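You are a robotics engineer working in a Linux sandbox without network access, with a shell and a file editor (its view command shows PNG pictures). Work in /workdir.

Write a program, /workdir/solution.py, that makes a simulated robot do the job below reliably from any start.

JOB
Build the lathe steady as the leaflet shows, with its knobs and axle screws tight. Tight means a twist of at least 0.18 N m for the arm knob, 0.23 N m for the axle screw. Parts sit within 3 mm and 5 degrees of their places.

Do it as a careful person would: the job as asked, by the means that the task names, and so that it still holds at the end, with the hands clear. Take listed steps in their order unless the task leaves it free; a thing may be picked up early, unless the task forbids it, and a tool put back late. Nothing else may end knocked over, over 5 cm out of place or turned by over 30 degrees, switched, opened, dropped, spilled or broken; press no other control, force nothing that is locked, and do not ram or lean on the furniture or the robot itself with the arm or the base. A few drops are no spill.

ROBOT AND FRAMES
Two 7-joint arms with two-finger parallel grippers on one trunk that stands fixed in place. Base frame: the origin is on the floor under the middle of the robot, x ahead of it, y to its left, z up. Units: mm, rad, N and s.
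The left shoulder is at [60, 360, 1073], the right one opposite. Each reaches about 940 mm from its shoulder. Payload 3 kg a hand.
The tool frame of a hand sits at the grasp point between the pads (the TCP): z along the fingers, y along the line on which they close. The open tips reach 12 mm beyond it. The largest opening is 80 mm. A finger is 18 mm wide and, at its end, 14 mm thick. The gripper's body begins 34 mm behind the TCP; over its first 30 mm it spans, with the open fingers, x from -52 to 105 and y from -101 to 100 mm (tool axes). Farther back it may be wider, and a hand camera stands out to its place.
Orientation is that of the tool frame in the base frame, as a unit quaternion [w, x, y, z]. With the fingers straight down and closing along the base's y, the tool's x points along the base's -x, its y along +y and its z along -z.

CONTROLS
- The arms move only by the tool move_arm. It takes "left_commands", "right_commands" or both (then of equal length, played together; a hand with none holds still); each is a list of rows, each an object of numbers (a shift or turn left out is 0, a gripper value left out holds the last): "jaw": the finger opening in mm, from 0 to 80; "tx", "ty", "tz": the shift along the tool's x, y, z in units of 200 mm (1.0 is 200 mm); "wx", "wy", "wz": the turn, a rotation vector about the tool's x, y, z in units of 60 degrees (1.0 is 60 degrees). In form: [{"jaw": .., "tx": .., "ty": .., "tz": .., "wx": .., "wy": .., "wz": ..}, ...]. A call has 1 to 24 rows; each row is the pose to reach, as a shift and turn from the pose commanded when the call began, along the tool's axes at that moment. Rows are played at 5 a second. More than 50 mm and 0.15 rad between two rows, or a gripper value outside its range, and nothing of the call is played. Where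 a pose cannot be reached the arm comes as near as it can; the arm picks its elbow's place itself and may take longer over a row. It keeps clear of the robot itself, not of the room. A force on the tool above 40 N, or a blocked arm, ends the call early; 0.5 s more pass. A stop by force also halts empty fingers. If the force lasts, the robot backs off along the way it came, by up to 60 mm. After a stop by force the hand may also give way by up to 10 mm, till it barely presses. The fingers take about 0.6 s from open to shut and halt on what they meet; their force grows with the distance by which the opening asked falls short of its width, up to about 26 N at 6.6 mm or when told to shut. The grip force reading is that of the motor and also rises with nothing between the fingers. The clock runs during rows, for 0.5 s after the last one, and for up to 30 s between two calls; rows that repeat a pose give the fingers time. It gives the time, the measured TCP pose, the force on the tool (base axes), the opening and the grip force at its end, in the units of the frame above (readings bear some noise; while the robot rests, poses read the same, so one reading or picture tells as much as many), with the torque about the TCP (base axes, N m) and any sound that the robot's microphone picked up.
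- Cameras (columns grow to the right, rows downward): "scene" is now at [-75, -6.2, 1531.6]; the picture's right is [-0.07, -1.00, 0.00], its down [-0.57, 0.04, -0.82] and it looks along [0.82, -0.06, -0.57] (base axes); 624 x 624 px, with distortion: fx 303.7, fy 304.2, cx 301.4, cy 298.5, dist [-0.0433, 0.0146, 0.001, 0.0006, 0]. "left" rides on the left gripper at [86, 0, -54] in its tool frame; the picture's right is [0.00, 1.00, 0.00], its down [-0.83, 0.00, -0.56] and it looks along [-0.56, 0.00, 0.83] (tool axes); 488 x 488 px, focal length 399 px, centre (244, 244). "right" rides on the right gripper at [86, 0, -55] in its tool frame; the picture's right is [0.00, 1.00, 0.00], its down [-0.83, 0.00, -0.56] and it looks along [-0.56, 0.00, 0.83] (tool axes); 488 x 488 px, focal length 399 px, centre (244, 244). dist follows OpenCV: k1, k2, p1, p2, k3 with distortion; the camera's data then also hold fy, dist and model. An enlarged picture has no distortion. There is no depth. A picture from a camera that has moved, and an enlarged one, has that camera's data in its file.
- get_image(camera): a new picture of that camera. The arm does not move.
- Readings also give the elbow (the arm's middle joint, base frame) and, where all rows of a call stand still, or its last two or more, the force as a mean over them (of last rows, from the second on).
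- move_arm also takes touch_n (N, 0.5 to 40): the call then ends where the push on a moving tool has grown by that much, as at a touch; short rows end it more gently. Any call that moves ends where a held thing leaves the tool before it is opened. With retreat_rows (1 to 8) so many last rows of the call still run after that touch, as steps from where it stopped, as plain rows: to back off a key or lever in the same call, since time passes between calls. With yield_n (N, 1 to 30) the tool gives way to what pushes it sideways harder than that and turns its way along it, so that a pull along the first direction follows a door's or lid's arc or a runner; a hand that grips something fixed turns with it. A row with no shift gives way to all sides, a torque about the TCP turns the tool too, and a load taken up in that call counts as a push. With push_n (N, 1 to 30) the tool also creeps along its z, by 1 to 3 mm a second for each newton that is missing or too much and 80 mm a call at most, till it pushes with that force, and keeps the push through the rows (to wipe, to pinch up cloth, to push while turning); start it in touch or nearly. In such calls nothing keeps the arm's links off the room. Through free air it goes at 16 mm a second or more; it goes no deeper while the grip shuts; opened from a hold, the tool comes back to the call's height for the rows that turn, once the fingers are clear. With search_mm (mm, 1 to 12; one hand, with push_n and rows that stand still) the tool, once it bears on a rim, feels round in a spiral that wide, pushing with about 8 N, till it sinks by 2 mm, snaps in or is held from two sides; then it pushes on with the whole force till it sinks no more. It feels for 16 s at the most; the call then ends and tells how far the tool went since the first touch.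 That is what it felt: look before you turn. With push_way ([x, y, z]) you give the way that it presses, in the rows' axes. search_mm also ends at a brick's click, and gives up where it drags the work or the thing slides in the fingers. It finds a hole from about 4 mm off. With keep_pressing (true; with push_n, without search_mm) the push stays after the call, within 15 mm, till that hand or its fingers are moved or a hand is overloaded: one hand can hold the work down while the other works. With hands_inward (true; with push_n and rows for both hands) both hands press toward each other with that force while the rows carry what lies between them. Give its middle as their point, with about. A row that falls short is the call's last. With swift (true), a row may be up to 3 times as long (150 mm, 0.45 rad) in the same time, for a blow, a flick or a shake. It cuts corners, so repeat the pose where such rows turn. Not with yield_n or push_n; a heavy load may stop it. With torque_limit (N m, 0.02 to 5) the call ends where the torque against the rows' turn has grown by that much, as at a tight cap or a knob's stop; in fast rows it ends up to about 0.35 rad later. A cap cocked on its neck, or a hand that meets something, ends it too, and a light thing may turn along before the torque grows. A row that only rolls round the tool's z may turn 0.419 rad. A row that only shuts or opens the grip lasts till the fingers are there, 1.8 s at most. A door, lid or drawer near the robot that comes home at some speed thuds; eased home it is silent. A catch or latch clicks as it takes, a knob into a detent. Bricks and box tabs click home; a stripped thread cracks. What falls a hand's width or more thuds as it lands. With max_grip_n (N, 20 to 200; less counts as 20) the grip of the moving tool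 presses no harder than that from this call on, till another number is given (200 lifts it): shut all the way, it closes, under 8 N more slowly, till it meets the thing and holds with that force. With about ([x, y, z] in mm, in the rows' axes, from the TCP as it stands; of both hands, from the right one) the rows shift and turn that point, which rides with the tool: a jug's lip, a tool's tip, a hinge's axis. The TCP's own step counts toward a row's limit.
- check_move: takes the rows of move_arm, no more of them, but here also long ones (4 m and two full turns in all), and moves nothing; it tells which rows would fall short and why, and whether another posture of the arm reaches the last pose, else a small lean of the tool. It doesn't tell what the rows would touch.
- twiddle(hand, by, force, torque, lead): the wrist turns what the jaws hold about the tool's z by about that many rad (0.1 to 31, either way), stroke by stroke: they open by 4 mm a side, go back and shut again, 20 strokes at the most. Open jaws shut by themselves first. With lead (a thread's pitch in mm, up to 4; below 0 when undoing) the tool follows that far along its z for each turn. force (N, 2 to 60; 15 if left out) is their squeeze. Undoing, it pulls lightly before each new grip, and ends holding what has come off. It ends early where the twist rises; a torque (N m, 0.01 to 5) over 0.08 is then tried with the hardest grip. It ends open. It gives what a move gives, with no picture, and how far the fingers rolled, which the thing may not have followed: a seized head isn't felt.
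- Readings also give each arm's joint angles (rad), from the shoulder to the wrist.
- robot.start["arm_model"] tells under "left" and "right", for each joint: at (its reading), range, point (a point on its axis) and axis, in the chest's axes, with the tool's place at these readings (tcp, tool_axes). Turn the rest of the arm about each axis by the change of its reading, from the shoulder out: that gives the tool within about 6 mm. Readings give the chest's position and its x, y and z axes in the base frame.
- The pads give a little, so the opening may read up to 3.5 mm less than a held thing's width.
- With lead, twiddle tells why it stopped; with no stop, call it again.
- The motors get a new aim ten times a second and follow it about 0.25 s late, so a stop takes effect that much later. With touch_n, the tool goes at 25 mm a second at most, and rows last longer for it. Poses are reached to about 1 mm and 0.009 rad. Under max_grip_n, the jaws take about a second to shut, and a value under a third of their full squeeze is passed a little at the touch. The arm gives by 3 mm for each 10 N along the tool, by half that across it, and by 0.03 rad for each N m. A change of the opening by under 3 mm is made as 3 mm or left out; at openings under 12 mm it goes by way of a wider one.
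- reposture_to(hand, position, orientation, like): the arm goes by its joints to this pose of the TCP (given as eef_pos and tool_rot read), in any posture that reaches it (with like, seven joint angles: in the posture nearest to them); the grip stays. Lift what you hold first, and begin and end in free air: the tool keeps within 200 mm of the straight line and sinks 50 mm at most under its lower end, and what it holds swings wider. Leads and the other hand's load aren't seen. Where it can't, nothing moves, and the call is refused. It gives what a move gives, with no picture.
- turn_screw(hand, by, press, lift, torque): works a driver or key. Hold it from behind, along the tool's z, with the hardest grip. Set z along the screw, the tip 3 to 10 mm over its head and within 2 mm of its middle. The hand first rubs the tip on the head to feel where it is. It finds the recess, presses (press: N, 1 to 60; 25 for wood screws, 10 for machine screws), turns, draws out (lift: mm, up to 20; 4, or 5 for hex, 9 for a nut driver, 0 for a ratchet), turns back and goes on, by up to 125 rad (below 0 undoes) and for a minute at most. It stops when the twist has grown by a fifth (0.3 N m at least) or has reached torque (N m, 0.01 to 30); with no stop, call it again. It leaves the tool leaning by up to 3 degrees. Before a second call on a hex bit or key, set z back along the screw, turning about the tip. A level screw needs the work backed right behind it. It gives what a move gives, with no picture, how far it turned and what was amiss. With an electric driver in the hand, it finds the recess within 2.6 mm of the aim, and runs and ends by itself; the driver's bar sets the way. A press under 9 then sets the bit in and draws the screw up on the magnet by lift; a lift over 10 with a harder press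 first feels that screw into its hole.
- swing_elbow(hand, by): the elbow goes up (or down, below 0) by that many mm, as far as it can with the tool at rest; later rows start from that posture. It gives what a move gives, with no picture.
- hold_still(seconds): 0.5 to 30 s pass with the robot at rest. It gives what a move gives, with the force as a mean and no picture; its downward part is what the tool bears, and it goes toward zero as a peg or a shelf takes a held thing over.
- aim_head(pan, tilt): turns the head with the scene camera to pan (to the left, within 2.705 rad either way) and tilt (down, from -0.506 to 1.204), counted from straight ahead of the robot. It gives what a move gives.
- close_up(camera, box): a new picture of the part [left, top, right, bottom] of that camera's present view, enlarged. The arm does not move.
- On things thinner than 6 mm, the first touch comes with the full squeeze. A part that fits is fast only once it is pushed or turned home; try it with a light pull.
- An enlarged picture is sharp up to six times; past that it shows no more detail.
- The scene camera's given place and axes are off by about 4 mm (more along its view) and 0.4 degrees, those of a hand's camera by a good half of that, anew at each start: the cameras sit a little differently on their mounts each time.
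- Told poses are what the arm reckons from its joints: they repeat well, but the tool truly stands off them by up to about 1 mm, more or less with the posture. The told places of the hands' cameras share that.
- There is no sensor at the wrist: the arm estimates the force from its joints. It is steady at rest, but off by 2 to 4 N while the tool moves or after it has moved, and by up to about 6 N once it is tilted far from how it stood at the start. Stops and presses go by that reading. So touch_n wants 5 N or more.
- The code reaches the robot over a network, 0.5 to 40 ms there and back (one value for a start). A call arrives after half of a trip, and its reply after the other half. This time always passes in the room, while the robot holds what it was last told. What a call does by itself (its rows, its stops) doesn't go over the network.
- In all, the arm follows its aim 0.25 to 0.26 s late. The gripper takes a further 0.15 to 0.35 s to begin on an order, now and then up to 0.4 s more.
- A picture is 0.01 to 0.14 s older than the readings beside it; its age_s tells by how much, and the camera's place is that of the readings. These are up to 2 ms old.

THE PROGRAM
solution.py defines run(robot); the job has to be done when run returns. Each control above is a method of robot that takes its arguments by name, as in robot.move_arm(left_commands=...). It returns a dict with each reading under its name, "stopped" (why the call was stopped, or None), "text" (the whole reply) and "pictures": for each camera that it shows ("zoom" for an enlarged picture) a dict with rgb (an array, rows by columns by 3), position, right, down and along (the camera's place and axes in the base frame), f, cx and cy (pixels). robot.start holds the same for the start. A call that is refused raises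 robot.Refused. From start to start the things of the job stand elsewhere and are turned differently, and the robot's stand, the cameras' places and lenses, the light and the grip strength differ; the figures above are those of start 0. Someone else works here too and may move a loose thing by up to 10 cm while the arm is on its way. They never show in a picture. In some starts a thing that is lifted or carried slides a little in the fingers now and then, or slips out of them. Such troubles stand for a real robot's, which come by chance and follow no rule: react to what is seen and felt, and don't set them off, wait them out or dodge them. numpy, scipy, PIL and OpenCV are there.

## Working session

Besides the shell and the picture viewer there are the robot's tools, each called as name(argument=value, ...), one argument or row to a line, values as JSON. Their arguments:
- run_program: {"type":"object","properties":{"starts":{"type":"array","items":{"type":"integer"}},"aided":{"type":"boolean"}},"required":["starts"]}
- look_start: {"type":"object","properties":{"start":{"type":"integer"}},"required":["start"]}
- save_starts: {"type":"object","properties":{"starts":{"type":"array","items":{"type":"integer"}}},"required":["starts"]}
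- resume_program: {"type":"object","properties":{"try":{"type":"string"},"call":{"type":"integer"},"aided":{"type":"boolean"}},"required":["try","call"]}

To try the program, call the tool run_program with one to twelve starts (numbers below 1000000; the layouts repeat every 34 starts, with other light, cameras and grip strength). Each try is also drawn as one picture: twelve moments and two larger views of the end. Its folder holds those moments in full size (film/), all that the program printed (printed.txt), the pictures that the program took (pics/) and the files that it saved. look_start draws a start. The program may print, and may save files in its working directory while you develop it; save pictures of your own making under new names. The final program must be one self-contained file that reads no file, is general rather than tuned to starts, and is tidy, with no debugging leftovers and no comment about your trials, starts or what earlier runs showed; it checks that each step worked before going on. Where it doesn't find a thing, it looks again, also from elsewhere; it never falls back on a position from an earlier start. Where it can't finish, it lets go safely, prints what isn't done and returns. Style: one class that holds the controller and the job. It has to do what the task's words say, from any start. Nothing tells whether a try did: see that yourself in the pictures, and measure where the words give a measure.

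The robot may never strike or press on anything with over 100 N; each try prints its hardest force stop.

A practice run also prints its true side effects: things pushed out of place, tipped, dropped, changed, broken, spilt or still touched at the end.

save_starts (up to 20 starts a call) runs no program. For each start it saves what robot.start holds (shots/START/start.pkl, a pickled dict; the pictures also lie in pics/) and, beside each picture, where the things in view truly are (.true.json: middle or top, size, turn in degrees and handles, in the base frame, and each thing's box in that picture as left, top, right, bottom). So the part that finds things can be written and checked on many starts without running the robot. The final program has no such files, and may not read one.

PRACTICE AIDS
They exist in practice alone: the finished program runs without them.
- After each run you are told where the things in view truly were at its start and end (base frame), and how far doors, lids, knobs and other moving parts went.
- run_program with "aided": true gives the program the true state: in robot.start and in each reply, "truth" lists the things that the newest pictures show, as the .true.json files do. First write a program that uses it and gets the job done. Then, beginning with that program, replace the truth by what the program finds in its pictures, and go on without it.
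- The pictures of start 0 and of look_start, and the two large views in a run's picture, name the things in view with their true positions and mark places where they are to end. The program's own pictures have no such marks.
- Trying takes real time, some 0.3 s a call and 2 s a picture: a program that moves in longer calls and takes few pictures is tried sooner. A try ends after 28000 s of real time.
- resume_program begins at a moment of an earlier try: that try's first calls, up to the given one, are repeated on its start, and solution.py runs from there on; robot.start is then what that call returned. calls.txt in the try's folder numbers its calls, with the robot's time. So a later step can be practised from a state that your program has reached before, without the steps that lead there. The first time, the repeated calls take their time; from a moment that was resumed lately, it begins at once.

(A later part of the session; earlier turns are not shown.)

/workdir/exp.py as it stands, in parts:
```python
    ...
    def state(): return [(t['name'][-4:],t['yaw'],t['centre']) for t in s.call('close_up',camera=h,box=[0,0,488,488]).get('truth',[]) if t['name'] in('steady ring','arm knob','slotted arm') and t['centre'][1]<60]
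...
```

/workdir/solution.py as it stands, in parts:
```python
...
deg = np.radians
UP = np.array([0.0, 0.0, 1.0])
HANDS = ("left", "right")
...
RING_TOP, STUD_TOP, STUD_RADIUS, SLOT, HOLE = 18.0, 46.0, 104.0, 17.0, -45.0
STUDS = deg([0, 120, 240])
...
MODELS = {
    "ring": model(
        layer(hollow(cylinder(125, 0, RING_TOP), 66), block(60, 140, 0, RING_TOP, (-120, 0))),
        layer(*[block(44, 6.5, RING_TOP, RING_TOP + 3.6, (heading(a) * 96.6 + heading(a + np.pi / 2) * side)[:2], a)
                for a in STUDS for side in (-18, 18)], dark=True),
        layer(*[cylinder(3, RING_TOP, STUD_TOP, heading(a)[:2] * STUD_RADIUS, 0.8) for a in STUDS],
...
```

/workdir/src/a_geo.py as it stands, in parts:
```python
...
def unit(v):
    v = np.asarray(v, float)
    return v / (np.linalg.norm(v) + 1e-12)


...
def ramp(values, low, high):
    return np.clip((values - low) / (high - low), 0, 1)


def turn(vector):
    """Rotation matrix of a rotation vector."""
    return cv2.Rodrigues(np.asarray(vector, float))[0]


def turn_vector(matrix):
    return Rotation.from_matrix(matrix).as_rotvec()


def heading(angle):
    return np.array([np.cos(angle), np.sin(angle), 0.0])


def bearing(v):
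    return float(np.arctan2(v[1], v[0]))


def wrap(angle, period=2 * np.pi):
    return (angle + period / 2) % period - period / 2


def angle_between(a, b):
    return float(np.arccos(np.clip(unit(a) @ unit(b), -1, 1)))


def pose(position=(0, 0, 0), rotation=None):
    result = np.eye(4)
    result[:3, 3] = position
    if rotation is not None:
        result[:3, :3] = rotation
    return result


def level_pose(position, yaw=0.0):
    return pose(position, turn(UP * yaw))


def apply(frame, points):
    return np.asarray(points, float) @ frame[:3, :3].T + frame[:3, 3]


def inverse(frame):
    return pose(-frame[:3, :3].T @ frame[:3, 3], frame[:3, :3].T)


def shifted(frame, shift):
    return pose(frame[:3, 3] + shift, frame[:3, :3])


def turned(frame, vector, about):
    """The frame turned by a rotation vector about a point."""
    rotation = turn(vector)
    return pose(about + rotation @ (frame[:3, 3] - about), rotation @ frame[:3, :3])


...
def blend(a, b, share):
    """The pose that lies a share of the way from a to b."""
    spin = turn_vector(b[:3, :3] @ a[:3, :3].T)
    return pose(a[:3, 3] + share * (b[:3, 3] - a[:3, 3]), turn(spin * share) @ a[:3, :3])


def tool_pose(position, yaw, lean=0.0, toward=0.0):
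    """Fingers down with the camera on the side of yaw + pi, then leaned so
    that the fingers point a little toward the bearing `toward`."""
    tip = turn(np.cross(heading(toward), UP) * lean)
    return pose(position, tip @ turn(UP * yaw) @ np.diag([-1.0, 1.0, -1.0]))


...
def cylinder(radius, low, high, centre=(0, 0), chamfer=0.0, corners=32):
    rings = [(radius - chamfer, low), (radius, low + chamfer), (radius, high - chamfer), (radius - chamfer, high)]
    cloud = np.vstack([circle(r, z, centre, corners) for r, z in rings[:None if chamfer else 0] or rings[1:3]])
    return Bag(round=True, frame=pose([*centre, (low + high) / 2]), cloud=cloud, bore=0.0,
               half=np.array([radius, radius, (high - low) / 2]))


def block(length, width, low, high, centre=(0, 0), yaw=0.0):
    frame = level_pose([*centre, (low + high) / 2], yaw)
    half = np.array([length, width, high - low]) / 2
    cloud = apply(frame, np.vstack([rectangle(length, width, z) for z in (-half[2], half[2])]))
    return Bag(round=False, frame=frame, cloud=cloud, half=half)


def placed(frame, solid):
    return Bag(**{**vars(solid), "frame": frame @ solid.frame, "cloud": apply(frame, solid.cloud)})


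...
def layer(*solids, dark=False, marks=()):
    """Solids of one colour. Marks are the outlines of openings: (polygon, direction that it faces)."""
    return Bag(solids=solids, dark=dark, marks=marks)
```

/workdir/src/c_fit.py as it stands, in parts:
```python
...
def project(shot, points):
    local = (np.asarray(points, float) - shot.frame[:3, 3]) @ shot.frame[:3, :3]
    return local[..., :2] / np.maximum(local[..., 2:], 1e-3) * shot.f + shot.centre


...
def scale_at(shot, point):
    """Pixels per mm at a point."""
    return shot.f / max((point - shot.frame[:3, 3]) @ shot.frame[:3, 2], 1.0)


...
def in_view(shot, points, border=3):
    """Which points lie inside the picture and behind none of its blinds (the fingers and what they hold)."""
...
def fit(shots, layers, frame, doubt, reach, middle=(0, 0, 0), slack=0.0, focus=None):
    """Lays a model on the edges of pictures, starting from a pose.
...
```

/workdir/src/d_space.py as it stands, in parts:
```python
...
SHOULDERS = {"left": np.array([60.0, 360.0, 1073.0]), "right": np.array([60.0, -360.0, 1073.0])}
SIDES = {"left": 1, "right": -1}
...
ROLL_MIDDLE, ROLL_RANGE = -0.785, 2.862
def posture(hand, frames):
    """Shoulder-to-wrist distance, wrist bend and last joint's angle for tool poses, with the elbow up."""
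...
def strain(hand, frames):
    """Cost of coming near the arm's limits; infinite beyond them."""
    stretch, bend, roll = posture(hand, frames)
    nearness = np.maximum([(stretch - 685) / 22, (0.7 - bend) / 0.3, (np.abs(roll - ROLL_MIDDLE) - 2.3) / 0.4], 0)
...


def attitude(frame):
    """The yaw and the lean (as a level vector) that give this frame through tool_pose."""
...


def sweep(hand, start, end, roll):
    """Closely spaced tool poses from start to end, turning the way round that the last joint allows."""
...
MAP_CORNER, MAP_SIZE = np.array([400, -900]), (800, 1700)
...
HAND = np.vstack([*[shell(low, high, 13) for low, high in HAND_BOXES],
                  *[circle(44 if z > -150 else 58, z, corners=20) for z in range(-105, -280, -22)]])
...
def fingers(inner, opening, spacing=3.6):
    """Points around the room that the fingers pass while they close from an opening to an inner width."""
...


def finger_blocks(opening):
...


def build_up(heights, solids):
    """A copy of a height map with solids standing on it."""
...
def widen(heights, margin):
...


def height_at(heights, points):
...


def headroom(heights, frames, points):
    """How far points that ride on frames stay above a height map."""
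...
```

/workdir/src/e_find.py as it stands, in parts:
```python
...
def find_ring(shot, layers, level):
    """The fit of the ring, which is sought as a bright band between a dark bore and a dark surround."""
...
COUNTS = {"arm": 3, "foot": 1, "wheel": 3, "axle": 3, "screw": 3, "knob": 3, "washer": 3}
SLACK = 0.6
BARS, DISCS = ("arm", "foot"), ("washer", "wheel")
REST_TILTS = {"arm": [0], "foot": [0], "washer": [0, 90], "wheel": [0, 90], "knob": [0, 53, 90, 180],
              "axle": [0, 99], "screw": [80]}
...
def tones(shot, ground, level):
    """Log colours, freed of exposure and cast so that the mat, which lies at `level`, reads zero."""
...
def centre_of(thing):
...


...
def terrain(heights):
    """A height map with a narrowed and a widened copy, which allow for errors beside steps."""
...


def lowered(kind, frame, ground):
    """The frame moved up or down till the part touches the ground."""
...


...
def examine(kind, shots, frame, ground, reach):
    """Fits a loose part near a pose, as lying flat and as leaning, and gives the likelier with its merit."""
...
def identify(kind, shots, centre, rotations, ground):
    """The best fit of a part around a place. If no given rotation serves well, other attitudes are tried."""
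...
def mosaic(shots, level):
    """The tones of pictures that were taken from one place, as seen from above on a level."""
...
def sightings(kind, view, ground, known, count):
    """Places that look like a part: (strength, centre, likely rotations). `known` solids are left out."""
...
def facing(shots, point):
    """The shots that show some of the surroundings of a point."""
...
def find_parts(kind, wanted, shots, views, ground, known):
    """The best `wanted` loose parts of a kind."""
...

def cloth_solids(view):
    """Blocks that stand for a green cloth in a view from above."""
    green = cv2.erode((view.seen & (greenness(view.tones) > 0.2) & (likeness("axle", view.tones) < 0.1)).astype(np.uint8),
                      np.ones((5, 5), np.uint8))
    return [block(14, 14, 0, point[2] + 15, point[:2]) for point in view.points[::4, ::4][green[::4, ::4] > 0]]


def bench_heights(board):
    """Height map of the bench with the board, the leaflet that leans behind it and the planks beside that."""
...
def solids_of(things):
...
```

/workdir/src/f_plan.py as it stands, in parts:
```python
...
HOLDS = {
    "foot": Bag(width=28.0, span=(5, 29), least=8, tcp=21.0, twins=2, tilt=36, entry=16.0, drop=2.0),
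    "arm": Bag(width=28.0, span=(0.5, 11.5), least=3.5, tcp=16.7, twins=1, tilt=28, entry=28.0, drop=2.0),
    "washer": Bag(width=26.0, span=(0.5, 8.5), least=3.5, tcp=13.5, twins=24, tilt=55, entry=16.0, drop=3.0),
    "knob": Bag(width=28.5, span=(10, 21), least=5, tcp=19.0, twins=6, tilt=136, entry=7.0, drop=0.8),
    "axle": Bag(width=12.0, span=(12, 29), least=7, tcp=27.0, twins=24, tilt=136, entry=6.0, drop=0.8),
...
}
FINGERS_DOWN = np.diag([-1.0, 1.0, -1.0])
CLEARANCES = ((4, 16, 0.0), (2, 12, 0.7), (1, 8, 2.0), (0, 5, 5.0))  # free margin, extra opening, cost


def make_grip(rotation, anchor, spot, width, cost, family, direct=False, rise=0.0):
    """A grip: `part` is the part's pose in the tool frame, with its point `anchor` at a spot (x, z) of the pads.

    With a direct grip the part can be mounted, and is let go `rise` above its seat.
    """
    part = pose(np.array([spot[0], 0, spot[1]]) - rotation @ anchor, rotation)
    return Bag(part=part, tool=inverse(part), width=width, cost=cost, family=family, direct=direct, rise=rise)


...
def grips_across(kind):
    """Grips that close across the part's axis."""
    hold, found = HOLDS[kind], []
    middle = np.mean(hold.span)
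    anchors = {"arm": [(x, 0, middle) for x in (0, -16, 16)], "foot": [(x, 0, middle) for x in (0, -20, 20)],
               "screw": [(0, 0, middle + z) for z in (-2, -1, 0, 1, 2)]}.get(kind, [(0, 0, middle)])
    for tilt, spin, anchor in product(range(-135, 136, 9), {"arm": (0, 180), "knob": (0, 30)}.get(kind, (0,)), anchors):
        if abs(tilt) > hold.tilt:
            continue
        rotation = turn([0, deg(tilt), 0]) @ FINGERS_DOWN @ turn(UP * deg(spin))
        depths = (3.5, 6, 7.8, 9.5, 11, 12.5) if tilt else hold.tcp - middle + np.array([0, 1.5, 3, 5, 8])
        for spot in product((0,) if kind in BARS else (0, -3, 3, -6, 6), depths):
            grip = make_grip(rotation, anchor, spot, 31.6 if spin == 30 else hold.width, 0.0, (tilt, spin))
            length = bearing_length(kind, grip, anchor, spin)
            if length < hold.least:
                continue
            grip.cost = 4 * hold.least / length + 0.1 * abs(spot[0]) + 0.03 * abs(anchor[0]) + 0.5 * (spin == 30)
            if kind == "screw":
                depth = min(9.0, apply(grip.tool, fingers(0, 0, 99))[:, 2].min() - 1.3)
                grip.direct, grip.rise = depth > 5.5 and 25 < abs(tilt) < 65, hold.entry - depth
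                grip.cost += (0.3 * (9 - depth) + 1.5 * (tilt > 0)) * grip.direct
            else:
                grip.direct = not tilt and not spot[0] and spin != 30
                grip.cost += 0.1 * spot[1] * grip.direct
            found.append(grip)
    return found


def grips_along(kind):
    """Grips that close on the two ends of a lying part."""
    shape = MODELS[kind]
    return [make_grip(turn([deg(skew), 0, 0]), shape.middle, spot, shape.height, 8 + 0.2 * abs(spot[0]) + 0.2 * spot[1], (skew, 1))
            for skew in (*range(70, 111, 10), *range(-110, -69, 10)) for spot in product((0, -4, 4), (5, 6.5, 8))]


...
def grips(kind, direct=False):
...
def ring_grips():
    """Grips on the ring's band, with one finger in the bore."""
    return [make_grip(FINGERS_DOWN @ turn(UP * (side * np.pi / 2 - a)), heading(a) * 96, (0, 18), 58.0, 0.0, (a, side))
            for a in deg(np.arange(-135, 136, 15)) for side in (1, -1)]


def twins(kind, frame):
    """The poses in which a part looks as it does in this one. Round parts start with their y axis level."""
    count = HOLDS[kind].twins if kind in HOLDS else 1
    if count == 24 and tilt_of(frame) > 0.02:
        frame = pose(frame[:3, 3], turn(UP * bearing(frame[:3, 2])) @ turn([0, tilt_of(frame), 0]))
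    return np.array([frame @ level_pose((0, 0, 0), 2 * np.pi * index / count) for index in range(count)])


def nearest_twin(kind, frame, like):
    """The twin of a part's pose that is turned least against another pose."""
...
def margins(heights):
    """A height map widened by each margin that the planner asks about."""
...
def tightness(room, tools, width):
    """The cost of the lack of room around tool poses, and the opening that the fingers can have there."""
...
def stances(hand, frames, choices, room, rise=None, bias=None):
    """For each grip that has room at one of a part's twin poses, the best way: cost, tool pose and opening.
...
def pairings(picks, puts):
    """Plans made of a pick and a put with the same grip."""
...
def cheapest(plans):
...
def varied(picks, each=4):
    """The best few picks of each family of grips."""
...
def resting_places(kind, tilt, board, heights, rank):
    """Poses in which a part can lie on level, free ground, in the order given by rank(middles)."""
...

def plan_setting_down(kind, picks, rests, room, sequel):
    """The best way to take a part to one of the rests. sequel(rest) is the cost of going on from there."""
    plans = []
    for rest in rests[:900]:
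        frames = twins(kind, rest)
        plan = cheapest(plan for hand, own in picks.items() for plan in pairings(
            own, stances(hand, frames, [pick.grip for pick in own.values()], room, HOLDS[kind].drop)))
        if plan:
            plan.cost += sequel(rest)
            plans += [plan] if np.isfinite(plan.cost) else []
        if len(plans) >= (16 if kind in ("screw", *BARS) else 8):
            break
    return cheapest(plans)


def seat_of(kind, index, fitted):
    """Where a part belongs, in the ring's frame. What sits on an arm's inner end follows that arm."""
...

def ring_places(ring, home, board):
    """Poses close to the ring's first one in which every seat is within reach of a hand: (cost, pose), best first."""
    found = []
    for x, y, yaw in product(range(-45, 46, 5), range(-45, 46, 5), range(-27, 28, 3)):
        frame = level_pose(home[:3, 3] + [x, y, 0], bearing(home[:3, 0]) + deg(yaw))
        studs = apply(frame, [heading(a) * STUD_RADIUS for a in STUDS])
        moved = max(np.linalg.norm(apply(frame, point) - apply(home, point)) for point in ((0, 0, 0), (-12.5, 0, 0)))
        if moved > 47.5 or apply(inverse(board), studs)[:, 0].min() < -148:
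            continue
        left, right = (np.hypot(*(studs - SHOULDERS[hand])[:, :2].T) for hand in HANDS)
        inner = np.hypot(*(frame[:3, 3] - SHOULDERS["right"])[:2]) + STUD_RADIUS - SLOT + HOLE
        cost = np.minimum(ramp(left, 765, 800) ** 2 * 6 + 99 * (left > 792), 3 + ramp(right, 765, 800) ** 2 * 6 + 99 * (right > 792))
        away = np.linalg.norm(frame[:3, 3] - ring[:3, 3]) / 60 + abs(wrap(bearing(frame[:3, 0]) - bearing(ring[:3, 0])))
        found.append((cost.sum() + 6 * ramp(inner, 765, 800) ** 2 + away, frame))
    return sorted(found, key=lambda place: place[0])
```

```bash
cd /workdir; cat > src/g_ctrl.py <<'E'


# ---------------------------------------------------------------- the robot at work

BENCH_LEVEL, SURVEY_HEIGHT, HOVER = 749.0, 1210.0, 55.0
PARKED = {hand: tool_pose([500, 420 * side, 1040], 0) for hand, side in SIDES.items()}
LOOKING_DOWN = np.array([[0, -1, 0], [-1, 0, 0], [0, 0, -1.0]])
STATIONS = (("left", 65), ("left", 260), ("left", 455), ("right", -520), ("right", -325), ("right", -130))
TILES = [[left, top, left + 174, top + 174] for top in (0, 174) for left in (70, 244)]
ROW_KEYS = ("tx", "ty", "tz", "wx", "wy", "wz")
ORDER = ("foot", "arm", "washer", "knob", "axle", "wheel", "screw")
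THREAD_START = {"knob": 6.2, "screw": 4.5}
PITCH, KNOB_TORQUE, SCREW_TORQUE, STROKE, KEY_GRIP = 1.0, 0.3, 0.33, deg(300), 106.0


class Builder:
    """Drives the robot and keeps what is known about the bench. A step that goes wrong raises RuntimeError."""

    def __init__(self, robot):
        self.robot, self.state, self.cameras = robot, robot.start, {}
        for hand in HANDS:
            picture = robot.start["pictures"][hand]
            left, _, right = np.linalg.svd(np.c_[picture["right"], picture["down"], picture["along"]])
            self.cameras[hand] = Bag(frame=inverse(self.tool(hand)) @ pose(picture["position"], left @ right),
                                     f=picture["f"], centre=np.array([picture["cx"], picture["cy"]]) - 0.5)
        self.bench = np.full(MAP_SIZE, BENCH_LEVEL + 130, np.float32)
        self.board = self.ring = self.home = self.key = self.held = self.attempt = None
        self.loose, self.fitted, self.tight, self.flops, self.unsure = [], {}, set(), [], False

    # ------------------------------------------------------------ moving

    def call(self, control, **arguments):
        reply = getattr(self.robot, control)(**arguments)
        if "left_eef_pos" in reply:
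            self.state = reply
        return reply

    def tool(self, hand):
        rotation = Rotation.from_quat(np.roll(self.state[hand + "_tool_rot"], -1))
        return pose(self.state[hand + "_eef_pos"], rotation.as_matrix())

    def jaw(self, hand):
        return self.state[hand + "_gripper_width"]

    def roll(self, hand):
        return self.state[hand + "_joint angles"][6]

    def move(self, hand, rows, **options):
        """Plays rows. Gives the reason if they were cut short."""
        return self.call("move_arm", **{hand + "_commands": rows}, **options)["stopped"]

    def play(self, hand, frames, jaw=None, **options):
        """Moves a hand through poses. Gives the reason if it was stopped."""
        for first in range(0, len(frames), 24):
            steps = inverse(self.tool(hand)) @ np.array(frames[first:first + 24])
            rows = [dict(zip(ROW_KEYS, np.r_[step[:3, 3] / 200, turn_vector(step[:3, :3]) / deg(60)].tolist()),
                         **({} if jaw is None else {"jaw": float(jaw)})) for step in steps]
            stopped = self.move(hand, rows, **options)
            if stopped:
                return stopped
        return None

    def glide(self, hand, target, step=45.0, settle=0, **options):
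        """Moves a hand in a straight line, in rows of at most `step`, and rests there for `settle` rows."""
        start = self.tool(hand)
        way = inverse(start) @ target
        count = int(np.ceil(max(np.linalg.norm(way[:3, 3]) / step, np.linalg.norm(turn_vector(way[:3, :3])) / 0.13, 1)))
        frames = [blend(start, target, row / count) for row in range(1, count + 1)]
        return self.play(hand, frames + [target] * settle, **options)

    def set_jaw(self, hand, opening):
        self.move(hand, [{"jaw": float(opening)}] * 2)

    def lower(self, hand, target, touch=10.0, stages=((25, 15), (8, 4), (0, 1.5)), up=UP):
        """Goes down to a pose in stages (height, step), which evens out the arm's errors.

        Gives the height at which the tool ends, which is more than zero after a touch.
        """
        for height, step in stages:
            if self.glide(hand, shifted(target, up * height), step, touch_n=touch):
                break
        return (self.tool(hand) - target)[:3, 3] @ up

    def withdraw(self, hand, height=HOVER, up=UP):
        """Goes straight up: slowly at first, and at rest in the end."""
        start = self.tool(hand)
        heights = [*np.arange(4, 13, 4), *np.linspace(12, height, int(height / 20) + 2)[1:], height, height]
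        return self.play(hand, [shifted(start, up * rise) for rise in heights])

    def travel(self, hand, target, jaw=None):
        """Takes a hand to a pose, over everything that stands in between. The other hand makes room."""
        other = HANDS[hand == "left"]
        if target is not PARKED[hand] and np.linalg.norm((self.tool(other) - PARKED[other])[:3, 3]) > 30:
            self.travel(other, PARKED[other])
        if abs(self.roll(hand) - posture(hand, self.tool(hand))[2]) > 0.4:
            self.call("swing_elbow", hand=hand, by=300)
        start, body = self.tool(hand), [HAND, fingers(0, np.ceil(max(self.jaw(hand), jaw or 0)), 9)]
        if self.holds(hand):
            body.append(apply(self.held.part, MODELS[self.held.kind].skin))
        floor = np.maximum(widen(self.heights(), 10), BENCH_LEVEL + 20)
        for level in np.arange(min(start[2, 3], target[2, 3]), 1200, 15):
            first, last = (shifted(frame, UP * max(0, level - frame[2, 3])) for frame in (start, target))
            path = sweep(hand, first, last, self.roll(hand))
            if headroom(floor, path, np.vstack(body)).min() > 10:
                break
        else:
            first, last = start, target
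            path = sweep(hand, first, last, self.roll(hand))
        stopped = first[2, 3] > start[2, 3] and self.glide(hand, first)
        stopped = stopped or self.play(hand, [*path[4::4], last, last], jaw)
        stopped = stopped or last[2, 3] > target[2, 3] and self.glide(hand, target, settle=2)
        miss = inverse(self.tool(hand)) @ target
        if stopped or np.linalg.norm(miss[:3, 3]) > 8 or np.linalg.norm(turn_vector(miss[:3, :3])) > 0.08:
            raise RuntimeError(f"the {hand} hand did not get where it was sent ({stopped or 'out of reach'})")

    # ------------------------------------------------------------ what stands where

    def holds(self, hand):
        return self.held is not None and self.held.hand == hand

    def ground(self):
        """Height map of all that a loose part can lie on."""
        return self.bench if self.board is None else build_up(self.bench, solids_of(self.steady()))

    def steady(self):
        """The ring and the parts on it."""
        return [Bag(kind="ring", pose=self.ring)] + [Bag(kind=kind, pose=self.ring @ frame)
                                                     for (kind, _), frame in self.fitted.items()]

    def heights(self, without=None):
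        """Height map of everything but one thing and what is held."""
        things = [thing for thing in [*self.loose, self.key] if thing is not None and thing is not without]
        return build_up(self.ground(), solids_of(thing for thing in things if not self.held or thing is not self.held.thing))

    def bias(self, tools):
        """A cost for tool poses like those that have failed."""
        return sum(6.0 * ((np.linalg.norm((tools - flop)[:, :3, 3], axis=1) < 20)
                          & (np.linalg.norm((tools - flop)[:, :3, :3], axis=(1, 2)) < 0.45)) for flop in self.flops)

    # ------------------------------------------------------------ looking

    def look(self, hand, box=None, screen=None):
        """A shot from a hand's camera, of its whole view or of a box in it."""
        reply = self.call("close_up", camera=hand, box=box) if box else self.call("get_image", camera=hand)
        picture, tool = reply["pictures"]["zoom" if box else hand], self.tool(hand)
        blinds = finger_blocks(self.jaw(hand))
        if self.holds(hand):
            blinds += [placed(self.held.part, solid) for solid in MODELS[self.held.kind].solids]
        image = np.asarray(picture["rgb"], np.float32)
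        return Bag(frame=tool @ self.cameras[hand].frame, f=picture["f"], image=image, size=np.array(image.shape[1::-1]),
                   centre=np.array([picture["cx"], picture["cy"]]) - 0.5, tool=tool, jaw=self.jaw(hand),
                   blinds=[placed(tool, solid) for solid in blinds], screen=screen)

    def box_around(self, hand, point, radius):
        """The box in a hand's view around a point that is given in the tool's frame."""
        camera = self.cameras[hand]
        side = int(2 * camera.centre[0] + 1)
        half = int(np.clip(radius * scale_at(camera, point), side / 12, side / 2))
        middle = np.clip(project(camera, point), half, side - half).astype(int)
        return [*(middle - half).tolist(), *(middle + half).tolist()]

    def look_down_from(self, hand, x, y):
        self.travel(hand, pose([x, y, SURVEY_HEIGHT], LOOKING_DOWN) @ inverse(self.cameras[hand].frame), 80)

    def seek_ring(self):
        """Finds the ring anywhere on the bench."""
        for hand, x, y in (("right", 690, -100), ("left", 690, 100), ("right", 690, -300), ("left", 620, 0)):
            self.look_down_from(hand, x, y)
            found = find_ring(self.look(hand), assembly(self.fitted), BENCH_LEVEL)
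            if found.match > 0.45:
                self.ring = found.pose if self.board is None else shifted(found.pose, UP * (self.ring - found.pose)[2, 3])
                return
        raise RuntimeError("the ring is not in sight")

    def calibrate(self, hand):
        """Measures how a camera sits on its hand, from two opposite views of the ring."""
        outward = (self.ring[:3, 3] - SHOULDERS[hand]) * [1, 1, 0]
        spot, fits = self.ring[:3, 3] + UP * 190 - unit(outward) * max(0, np.linalg.norm(outward) - 750), []
        for yaw, jaw in ((90, 70), (-90, 20)):
            self.travel(hand, tool_pose(spot, bearing(outward) + SIDES[hand] * deg(yaw)), jaw)
            shot, found = self.look(hand), Bag(pose=self.ring)
            for reach in (8, 2):
                found = fit([shot], MODELS["ring"].layers, found.pose, [4, 4, 4, 0.01, 0.01, 0.01], reach)
            if found.match < 0.45:
                self.ring = None
                raise RuntimeError("the ring is not where it was seen")
            fits.append(found)
        result = calibrate(fits, self.cameras[hand].frame)
        self.cameras[hand].frame = result.mount
        self.ring = level_pose(result.ring[:3, 3], bearing(result.ring[:3, 0]))

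    def tour(self, stations, shift=(0, 0)):
        """Enlarged shots straight down from stations along the bench."""
        found = []
        for hand, y in stations:
            self.look_down_from(hand, self.home[0, 3] - 80 + shift[0], self.home[1, 3] + 12 + y + shift[1])
            found.append([self.look(hand, box) for box in TILES])
        return found

    def get_bearings(self):
        """Calibrates the cameras and finds the ring, the board, the key and the loose parts."""
        self.seek_ring()
        for hand in ("right", "left"):
            self.calibrate(hand)
        self.home = self.ring
        stations = self.tour(STATIONS)
        tiles = sum(stations, [])
        board = fit(tiles, MODELS["board"].layers, self.ring @ level_pose([-12.5, 0, 0], np.pi / 2), [8, 8, 0, 0, 0, 0.02], 8,
                    slack=SLACK).pose
        self.board, self.bench = board, bench_heights(board)
        self.key = Bag(kind="key", pose=fit_key(tiles, board, board @ level_pose(KEY_BLOCK * [1, 1, 0] + UP * 2, np.pi / 2)).pose)
        self.bench = build_up(self.bench, [solid for view in self.take_stock(stations) for solid in cloth_solids(view)])

    def take_stock(self, stations):
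        """Checks the loose parts that these shots show and looks for those that are missing. Gives the plan views."""
        tiles, ground = sum(stations, []), self.ground()
        screen, relief = build_up(ground, solids_of([self.key])), terrain(ground)
        for tile in tiles:
            tile.screen, tile.tones = screen, tones(tile, ground, self.board[2, 3])
        views = [mosaic(shots, self.board[2, 3] + 6) for shots in stations]
        for thing in list(self.loose):
            if any(in_view(tile, centre_of(thing), -1) for tile in tiles):
                seen = examine(thing.kind, facing(tiles, centre_of(thing)), thing.pose, relief, 4)
                self.loose = [other for other in self.loose if other is not thing] + [seen] * (seen.merit > 0.55)
        fixed = [placed(self.board, solid) for solid in MODELS["board"].solids[1:]] + solids_of([self.key, *self.steady()])
        fixed = [solid for solid in fixed if not getattr(solid, "bore", 0)]
        for kind in COUNTS:
            if self.missing(kind):
                self.loose += find_parts(kind, self.missing(kind), tiles, views, relief, fixed + solids_of(self.loose))
        return views

    def missing(self, kind):
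        return COUNTS[kind] - sum(thing.kind == kind for thing in self.loose + self.steady())

    def search_for(self, kind):
        """Looks the bench over, from more and more places, till a loose part of a kind is known."""
        for shift in ((0, 0), (-70, 95), (60, -60)):
            if not any(thing.kind == kind for thing in self.loose):
                self.take_stock(self.tour(STATIONS, shift))
        if not any(thing.kind == kind for thing in self.loose):
            raise RuntimeError(f"no {kind} is in sight")

    def see_ring(self, hand, reach=4.0):
        """Corrects the ring's pose from where a hand is. Gives the shot."""
        shot = self.look(hand, screen=self.heights())
        found = fit([shot], assembly(self.fitted), self.ring, [3, 3, 0.1, 0, 0, 0.03], reach)
        if found.match < 0.45:
            raise RuntimeError("the ring is not where it was")
        self.ring = found.pose
        return shot

    def see_held(self):
        """Checks the grip and measures how the part lies in the fingers."""
        held = self.check_grip()
        shape = MODELS[held.kind]
        shot = self.look(held.hand, self.box_around(held.hand, apply(held.part, shape.middle), 8 + np.ptp(shape.skin, axis=0).max() / 2))
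        shot.frame, shot.blinds = self.cameras[held.hand].frame, finger_blocks(shot.jaw)
        found = fit([shot], shape.layers, held.part, held.doubt, 4, apply(inverse(held.part), UP * 5))
        if found.match > 0.4:
            held.part = found.pose

    # ------------------------------------------------------------ taking and setting down

    def check_grip(self):
        held = self.held
        if not -3.6 < self.jaw(held.hand) - held.width < 1.2:
            self.held = None
            self.set_jaw(held.hand, max(held.opening, self.jaw(held.hand)))
            raise RuntimeError(f"the {held.kind} is not in the fingers")
        return held

    def seize(self, thing, stance, tool, up=UP):
        """Goes down to a tool pose and closes the fingers on a thing."""
        hand, grip = stance.hand, stance.grip
        if self.lower(hand, tool, up=up) > 1.5:
            raise RuntimeError(f"the hand was stopped on its way down to the {thing.kind}")
        self.set_jaw(hand, 0)
        self.held = Bag(thing=thing, kind=thing.kind, hand=hand, part=grip.part, width=grip.width, opening=stance.opening,
                        doubt=grip.doubt, origin=Bag(hand=hand, grip=grip, tool=tool, opening=stance.opening))
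        self.check_grip()

    def release(self, opening, up=UP):
        """Lets go and draws back."""
        hand, self.held = self.held.hand, None
        self.set_jaw(hand, opening)
        if self.withdraw(hand, up=up):
            raise RuntimeError("the hand was caught as it drew back")

    def pick(self, thing, stance):
        """Lifts a loose part. Does not, and gives False, if a closer look shows that it lies too differently."""
        hand, kind, self.attempt = stance.hand, thing.kind, stance.tool
        self.travel(hand, shifted(stance.tool, UP * HOVER), stance.opening)
        ground = self.ground()
        shot, relief = self.look(hand, screen=self.heights(thing)), terrain(ground)
        shot.tones = tones(shot, ground, self.board[2, 3])
        seen = examine(kind, [shot], thing.pose, relief, 5)
        if seen.merit < 0.6:
            rotations = [rotation for _, _, rotations in sightings(kind, mosaic([shot], centre_of(thing)[2]), relief, [], 1)
                         for rotation in rotations]
            seen = max(seen, identify(kind, [shot], centre_of(thing), rotations, relief), key=lambda found: found.merit)
        if seen.merit < 0.3:
            self.loose = [other for other in self.loose if other is not thing]
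            raise RuntimeError(f"the {kind} is not where it was")
        thing.pose = nearest_twin(kind, seen.pose, stance.tool @ stance.grip.part)
        tool = thing.pose @ stance.grip.tool
        cost, opening = tightness(margins(self.heights(thing)), tool[None], stance.grip.width)
        if not np.isfinite(cost[0] + strain(hand, tool)) or angle_between(tool[:3, 2], stance.tool[:3, 2]) > 0.2:
            return False
        stance.opening = opening[0]
        if abs(opening[0] - self.jaw(hand)) > 2 or np.linalg.norm((tool - stance.tool)[:3]) > 4:
            self.travel(hand, shifted(tool, UP * HOVER), opening[0])
        self.seize(thing, stance, tool)
        if self.withdraw(hand):
            raise RuntimeError(f"the {kind} did not come away")
        self.check_grip()
        return True

    def set_down(self, stance):
        """Sets the held part down on the bench."""
        held, rest, self.attempt = self.held, stance.tool @ stance.grip.part, stance.tool
        self.travel(held.hand, shifted(stance.tool, UP * HOVER))
        self.see_held()
        height = self.lower(held.hand, rest @ inverse(held.part), 8.0)
        if height > 6 and stance is not held.origin:
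            raise RuntimeError(f"the place for the {held.kind} is not free")
        held.thing.pose = lowered(held.kind, self.tool(held.hand) @ held.part, terrain(self.ground()))
        self.release(stance.opening)

    # ------------------------------------------------------------ choosing what to do

    def picks(self, thing, choices, room):
        return {hand: stances(hand, twins(thing.kind, thing.pose), choices(hand), room, 0.0, self.bias) for hand in HANDS}

    def plan_direct(self, thing, goals, room):
        """The best plan that takes a thing to one of the goals (stances by hand) with one grip."""
        return cheapest(plan for puts in goals for hand, picks in self.picks(
            thing, lambda hand: [put.grip for put in puts[hand].values()], room).items() for plan in pairings(picks, puts[hand]))

    def plan_detour(self, thing, tilts, sequel, hands=HANDS, keep_out=()):
        """The best plan that sets a thing down where one of the hands can go on with it, at the cost sequel(thing, room)."""
        heights = self.heights(thing)
        room = margins(heights)
        picks = {hand: varied(own) for hand, own in self.picks(thing, lambda hand: grips(thing.kind), room).items() if own}

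        def rank(middles):
            spans = [np.min([np.hypot(*(middles - SHOULDERS[hand])[:, :2].T) for hand in group], 0) for group in (picks, hands)]
            return (sum(np.where(span < 800, ramp(span, 620, 800) ** 2, np.inf) for span in spans)
                    + np.linalg.norm(middles - centre_of(thing), axis=1) / 400
                    + 2.0 * (apply(inverse(self.board), middles)[:, 0] < -150))

        for tilt in tilts if picks else ():
            rests = resting_places(thing.kind, tilt, self.board, build_up(heights, keep_out), rank)
            plan = plan_setting_down(thing.kind, picks, rests, room, self.bias,
                                     lambda rest: sequel(Bag(kind=thing.kind, pose=rest), room))
            if plan:
                return Bag(**vars(plan), thing=thing, index=None)
        return None

    def plan_clearing(self, thing, keep_out):
        """A plan that takes a thing out of the way."""
        tilts = {"screw": [80], "axle": [0, 99], "knob": [0, 90]}.get(thing.kind, [0])
        return self.plan_detour(thing, tilts, lambda *_: 0.0, keep_out=keep_out)

    def plan(self, kind):
        """The next move toward mounting a part: to its seat `index` or, with none, to a better place on the bench."""
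        things = [thing for thing in self.loose if thing.kind == kind]
        room = margins(self.heights())
        goals = {index: {hand: stances(hand, twins(kind, self.ring @ seat_of(kind, index, self.fitted)), grips(kind, True),
                                       room, None, self.bias) for hand in HANDS}
                 for index in range(COUNTS[kind]) if (kind, index) not in self.fitted}
        options = {index: [] for index in goals}
        for thing in things:
            room = margins(self.heights(thing))
            for index, puts in goals.items():
                plan = self.plan_direct(thing, [puts], room)
                options[index] += [Bag(**vars(plan), thing=thing, index=index)] if plan else []
        if any(options.values()):
            return cheapest(min((plans for plans in options.values() if plans), key=len))

        def mounting(thing, room):
            plan = self.plan_direct(thing, goals.values(), room)
            return plan.cost if plan else np.inf

        def standing_up(thing, room):
            choices = [grip for grip in grips(kind) if grip.across and -64 < grip.family[0] <= 0]
            return min([pick.cost for picks in self.picks(thing, lambda hand: choices, room).values() for pick in picks.values()],
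                       default=np.inf)

        hands = [hand for hand in HANDS if any(puts[hand] for puts in goals.values())]
        if not hands:
            raise RuntimeError(f"the seat of the {kind} is out of reach")
        ways = [(REST_TILTS[kind][:1], mounting)] + [([99 if kind == "axle" else 90], standing_up)] * (kind in ("axle", "knob"))
        for (tilts, sequel), thing in product(ways, things):
            plan = self.plan_detour(thing, tilts, sequel, hands)
            if plan:
                return plan
        for thing in things:
            for other in sorted(self.loose, key=lambda other: np.linalg.norm(centre_of(other) - centre_of(thing)))[1:]:
                if np.linalg.norm(centre_of(other) - centre_of(thing)) < 130:
                    plan = self.plan_clearing(other, [cylinder(130, 0, 2000, centre_of(thing)[:2])])
                    if plan:
                        return plan
        raise RuntimeError(f"no {kind} can be taken as it lies")

    # ------------------------------------------------------------ mounting

    def add(self, kind):
        """Mounts one more part of a kind."""
        for _ in range(10):
            self.search_for(kind)
            plan = self.plan(kind)
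            if not self.pick(plan.thing, plan.pick):
                continue
            if plan.index is not None:
                self.mount(plan.index, plan.put)
                return
            self.set_down(plan.put)
        raise RuntimeError(f"no {kind} could be brought to its seat")

    def mount(self, index, stance):
        """Puts the held part on its seat, lets go and checks it."""
        held, self.attempt = self.held, stance.tool
        hand, kind, rise = held.hand, held.kind, max(stance.grip.rise, THREAD_START.get(held.kind, 0.0))
        depth = HOLDS[kind].entry - rise
        for _ in range(3):
            self.travel(hand, shifted(stance.tool, UP * (HOLDS[kind].entry - stance.grip.rise + 35)))
            self.see_held()
            seat = seat_of(kind, index, self.fitted)
            shot = self.see_ring(hand)
            local = fit([shot], assembly(self.fitted), self.ring, [0.7, 0.7, 0, 0, 0, 0], 1.5, focus=(*seat[:2, 3], 30))
            ring = local.pose if kind not in BARS and local.match > 0.5 else self.ring
            frame = nearest_twin(kind, ring @ seat, stance.tool @ held.part)
            if self.insert(hand, shifted(frame, UP * rise) @ inverse(held.part), depth, kind):
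                break
        else:
            raise RuntimeError(f"the {kind} would not go on its seat")
        if kind == "knob":
            self.stroke(hand, push_n=5)
        self.loose = [thing for thing in self.loose if thing is not held.thing]
        frame = self.tool(hand) @ held.part
        self.release(stance.opening)
        self.confirm(hand, kind, index, frame)

    def insert(self, hand, target, depth, kind):
        """Lowers the held part through the last `depth` mm of its way, feeling for the opening. Gives whether it is home."""
        stages = ((depth + 14, 12), (depth + 3, 4), (-1.0, 1.5))
        if kind == "screw":
            sideways = heading(bearing(target[:3, 2]))
            for offset in (0, 2, -2, 4, -4):
                if self.lower(hand, shifted(target, sideways * offset), 6.0, stages[offset != 0:-1] + ((0.0, 1.5),)) < depth - 4:
                    return True
                self.glide(hand, shifted(self.tool(hand), UP * 10), 5)
            return False
        height = self.lower(hand, target, 8.0, stages)
        if 1.2 + (kind == "knob") < height < depth + 3:
            self.move(hand, [{}] * 3, push_n=15 if kind == "foot" else 10, search_mm=3)
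            height = (self.tool(hand) - target)[2, 3]
        return height < 2.2

    def confirm(self, hand, kind, index, frame):
        """Looks, if need be from several sides, whether a part sits on its seat, and notes how."""
        seat, shape = seat_of(kind, index, self.fitted), MODELS[kind]
        rise = 0.0 if (kind, index) in self.tight else THREAD_START.get(kind, 0.0)
        rise = (frame - self.ring @ seat)[2, 3] if kind == "knob" and rise else rise
        self.fitted[kind, index] = nearest_twin(kind, shifted(seat, UP * rise), inverse(self.ring) @ frame)
        if kind == "knob":
            self.fitted[kind, index] = level_pose(seat[:3, 3] + UP * rise, bearing((inverse(self.ring) @ frame)[:3, 0]))
        above, outward = self.ring[:3, 3] + self.ring[:3, :3] @ seat[:3, 3] + UP * (shape.height + 60), self.tool(hand)
        for yaw in (None, 0, 90, -90):
            if yaw is not None:
                self.travel(hand, tool_pose(above, bearing(above - SHOULDERS[hand]) + deg(yaw)), 70)
            shot, expected = self.see_ring(hand), self.ring @ self.fitted[kind, index]
            shot.screen = build_up(self.bench, solids_of(self.steady()[:-1]))
            found = fit([shot], shape.layers, expected, [3, 3, 0.1, 0, 0, 0.1], 4, shape.middle)
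            if found.match > 0.5 and np.linalg.norm((found.pose - self.ring @ self.fitted[kind, index])[:2, 3]) < 2:
                if kind in ("arm", "knob"):
                    self.fitted[kind, index] = inverse(self.ring) @ found.pose
                return
        del self.fitted[kind, index]
        raise RuntimeError(f"the {kind} does not sit on its seat")

    # ------------------------------------------------------------ tightening

    def stroke(self, hand, **options):
        """Turns the held knob clockwise for as far as the wrist goes. Gives whether the twist rose."""
        angle = max(0.05, SIDES[hand] * (self.roll(hand) - ROLL_MIDDLE) + STROKE / 2)
        turns = np.linspace(0, angle, int(np.ceil(angle / 0.4)) + 1)[1:]
        rows = [{"wz": float(a / deg(60)), "tz": float(PITCH * a / (2 * np.pi) / 200)} for a in turns]
        return self.move(hand, rows, **options)

    def tighten_knob(self, index):
        """Runs a knob down in long strokes, then has it drawn tight."""
        knob = Bag(kind="knob", pose=self.ring @ self.fitted["knob", index])
        room = margins(build_up(self.bench, solids_of([thing for thing in self.steady() if thing.kind != "knob"])))
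        stance = cheapest(pick for picks in self.picks(knob, lambda hand: grips("knob", True)[:1], room).values()
                          for pick in picks.values())
        if not stance:
            raise RuntimeError("the knob is out of reach")
        hand = stance.hand
        self.travel(hand, shifted(stance.tool, UP * HOVER), stance.opening)
        shot, seat = self.see_ring(hand), seat_of("knob", index, self.fitted)
        shot.screen, axis = None, self.ring @ self.fitted["knob", index]
        seen = max((fit([shot], MODELS["knob"].layers, axis @ level_pose((0, 0, 0), spin), [0.5, 0.5, 2, 0, 0, 0.15], 3)
                    for spin in deg([0, 20, 40])), key=lambda found: found.match)
        self.seize(knob, stance, nearest_twin("knob", seen.pose, stance.tool @ stance.grip.part) @ stance.grip.tool)
        self.held, height, floor = None, self.tool(hand)[2, 3], (self.ring @ seat @ stance.grip.tool)[2, 3]
        try:
            for _ in range(12):
                if self.stroke(hand, torque_limit=0.17):
                    break
                self.set_jaw(hand, stance.opening)
                height = max(floor, height - PITCH * STROKE / (2 * np.pi))
                back = deg(60) * np.floor((ROLL_RANGE - 0.1 - SIDES[hand] * (self.roll(hand) - ROLL_MIDDLE)) / deg(60))
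                spot, yaw = np.r_[seen.pose[:2, 3], height], attitude(self.tool(hand))[0]
                self.move(hand, [{"wz": float(-a / deg(60))} for a in np.linspace(0, back, int(back / 0.4) + 2)[1:]])
                self.glide(hand, tool_pose(spot, yaw + back))
                self.set_jaw(hand, 0)
            reply = self.call("twiddle", hand=hand, by=12.0, torque=KNOB_TORQUE, lead=PITCH)
        finally:
            self.set_jaw(hand, stance.opening)
            self.withdraw(hand)
        if "torque asked" not in (reply["stopped"] or ""):
            raise RuntimeError("the knob did not draw tight")
        self.tight.add(("knob", index))
        self.see_ring(hand, 8.0)

    def take_key(self):
        """Draws the key out of its block, with the fingers along its shaft."""
        hand, room = "right", margins(self.heights(self.key))
        for look in (True, False):
            frame = self.key.pose
            outward = frame[:3, 1] * np.sign(frame[0, 1])
            frames = [turned(frame, np.cross(outward, UP) * -lean, apply(frame, UP * KEY_GRIP)) for lean in deg(np.arange(0, 5.1, 0.5))]
            grip = key_grip(frame)
            tool = next((tool for tool in frames @ grip.tool if posture(hand, tool)[0] < 708), frames[-1] @ grip.tool)
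            if look:
                self.travel(hand, shifted(tool, -tool[:3, 2] * HOVER), 45)
                found = fit_key([self.look(hand)], self.board, frame)
                if found.match < 0.3:
                    raise RuntimeError("the key is not in its block")
                self.key.pose = found.pose
        self.seize(self.key, Bag(hand=hand, grip=grip, opening=45), tool, -tool[:3, 2])
        if self.withdraw(hand, 62, -tool[:3, 2]):
            raise RuntimeError("the key did not come out")

    def tighten_screw(self, index):
        """Drives a screw home with the key."""
        if self.held is None:
            self.take_key()
        hand = self.held.hand
        for _ in range(7):
            head = apply(self.ring @ self.fitted["screw", index], UP * MODELS["screw"].height)
            yaw = bearing(head - SHOULDERS[hand]) + deg(45)
            self.travel(hand, tool_pose(head + UP * (KEY_GRIP + 35), yaw))
            self.see_held()
            self.see_ring(hand, 8.0)
            head = apply(self.ring @ self.fitted["screw", index], UP * MODELS["screw"].height)
            tool = tool_pose(head, yaw)
            tool = shifted(tool, head - apply(tool, self.held.part[:3, 3]))
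            if self.lower(hand, shifted(tool, UP * 6), 6.0, ((14, 8), (0, 3))) > 3:
                raise RuntimeError("the key was stopped above the screw")
            reply = self.call("turn_screw", hand=hand, by=60.0, press=10.0, lift=5.0, torque=SCREW_TORQUE)
            self.withdraw(hand, 30)
            seat = seat_of("screw", index, self.fitted)
            rise = max(0.0, (self.fitted["screw", index] - seat)[2, 3] - PITCH * reply.get("turned", 0) / (2 * np.pi))
            self.fitted["screw", index] = shifted(seat, UP * rise)
            if "twist" in (reply["stopped"] or ""):
                self.tight.add(("screw", index))
                return
        raise RuntimeError("the screw did not draw tight")

    def return_key(self):
        """Puts the key back into its block as it stood."""
        held = self.held
        hand, up = held.hand, -held.origin.tool[:3, 2]
        for _ in range(3):
            self.travel(hand, shifted(held.origin.tool, up * 75))
            self.see_held()
            board = fit([self.look(hand)], MODELS["board"].layers[2:], self.board, [1, 1, 0, 0, 0, 0], 2).pose
            mouth = apply(board, KEY_BLOCK)
            tool = shifted(held.origin.tool, mouth - apply(held.origin.tool, held.part[:3, 3]) - up * 41)
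            height = self.lower(hand, tool, 7.0, ((55, 10), (44, 4), (34, 1.5), (0, 3)), up)
            if 38 < height < 45:
                self.move(hand, [{}] * 3, push_n=8, search_mm=3)
                height = (self.tool(hand) - tool)[:3, 3] @ up
            if height < 8:
                self.release(45, up)
                return
            self.withdraw(hand, 62 - min(height, 45), up)
        raise RuntimeError("the key would not go into its block")

    # ------------------------------------------------------------ the job

    def place_ring(self):
        """Slides the ring a little, if that is needed to bring all its seats within reach."""
        for _ in range(8):
            places = ring_places(self.ring, self.home, self.board)
            if not places:
                raise RuntimeError("the ring has no place within reach")
            if ring_cost(self.ring) < places[0][0] + 0.5:
                return
            fixed = build_up(self.bench, solids_of([self.key]))
            choices = []
            for cost, goal in places[:60]:
                lane = [placed(blend(self.ring, goal, share), solid) for share in (0, 0.33, 0.67, 1) for solid in RING_LANE]
                mask = build_up(np.zeros(MAP_SIZE, np.float32), lane)
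                if cost < places[0][0] + 2 and fixed[mask > 0].max() < self.board[2, 3] + 1:
                    blockers = [thing for thing in self.loose if height_at(mask, apply(thing.pose, MODELS[thing.kind].skin)).any()]
                    choices.append(Bag(cost=cost + len(blockers), goal=goal, lane=lane, blockers=blockers))
            choice = cheapest(choices)
            if not choice:
                raise RuntimeError("the ring has no room to move")
            if choice.blockers:
                plan = self.plan_clearing(choice.blockers[0], choice.lane)
                if not plan:
                    raise RuntimeError("a part is in the ring's way")
                if self.pick(plan.thing, plan.pick):
                    self.set_down(plan.put)
            else:
                self.slide_ring(choice.goal)
        raise RuntimeError("the ring could not be brought within reach")

    def slide_ring(self, goal):
        others = solids_of([*self.loose, self.key])
        rooms = [margins(build_up(self.bench, others + solids_of([Bag(kind=kind, pose=ring @ frame) for (kind, _), frame in self.fitted.items()])
                                  + solids_of([Bag(kind="ring", pose=ring)])[1:])) for ring in (self.ring, goal)]
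        choices = ring_grips()
        plan = cheapest(plan for hand in HANDS for plan in pairings(
            *[stances(hand, ring[None], choices, room, 0.0, self.bias) for ring, room in zip((self.ring, goal), rooms)]))
        if not plan:
            raise RuntimeError("the ring cannot be gripped")
        stance, hand, self.attempt = plan.pick, plan.pick.hand, plan.pick.tool
        self.travel(hand, shifted(stance.tool, UP * HOVER), stance.opening)
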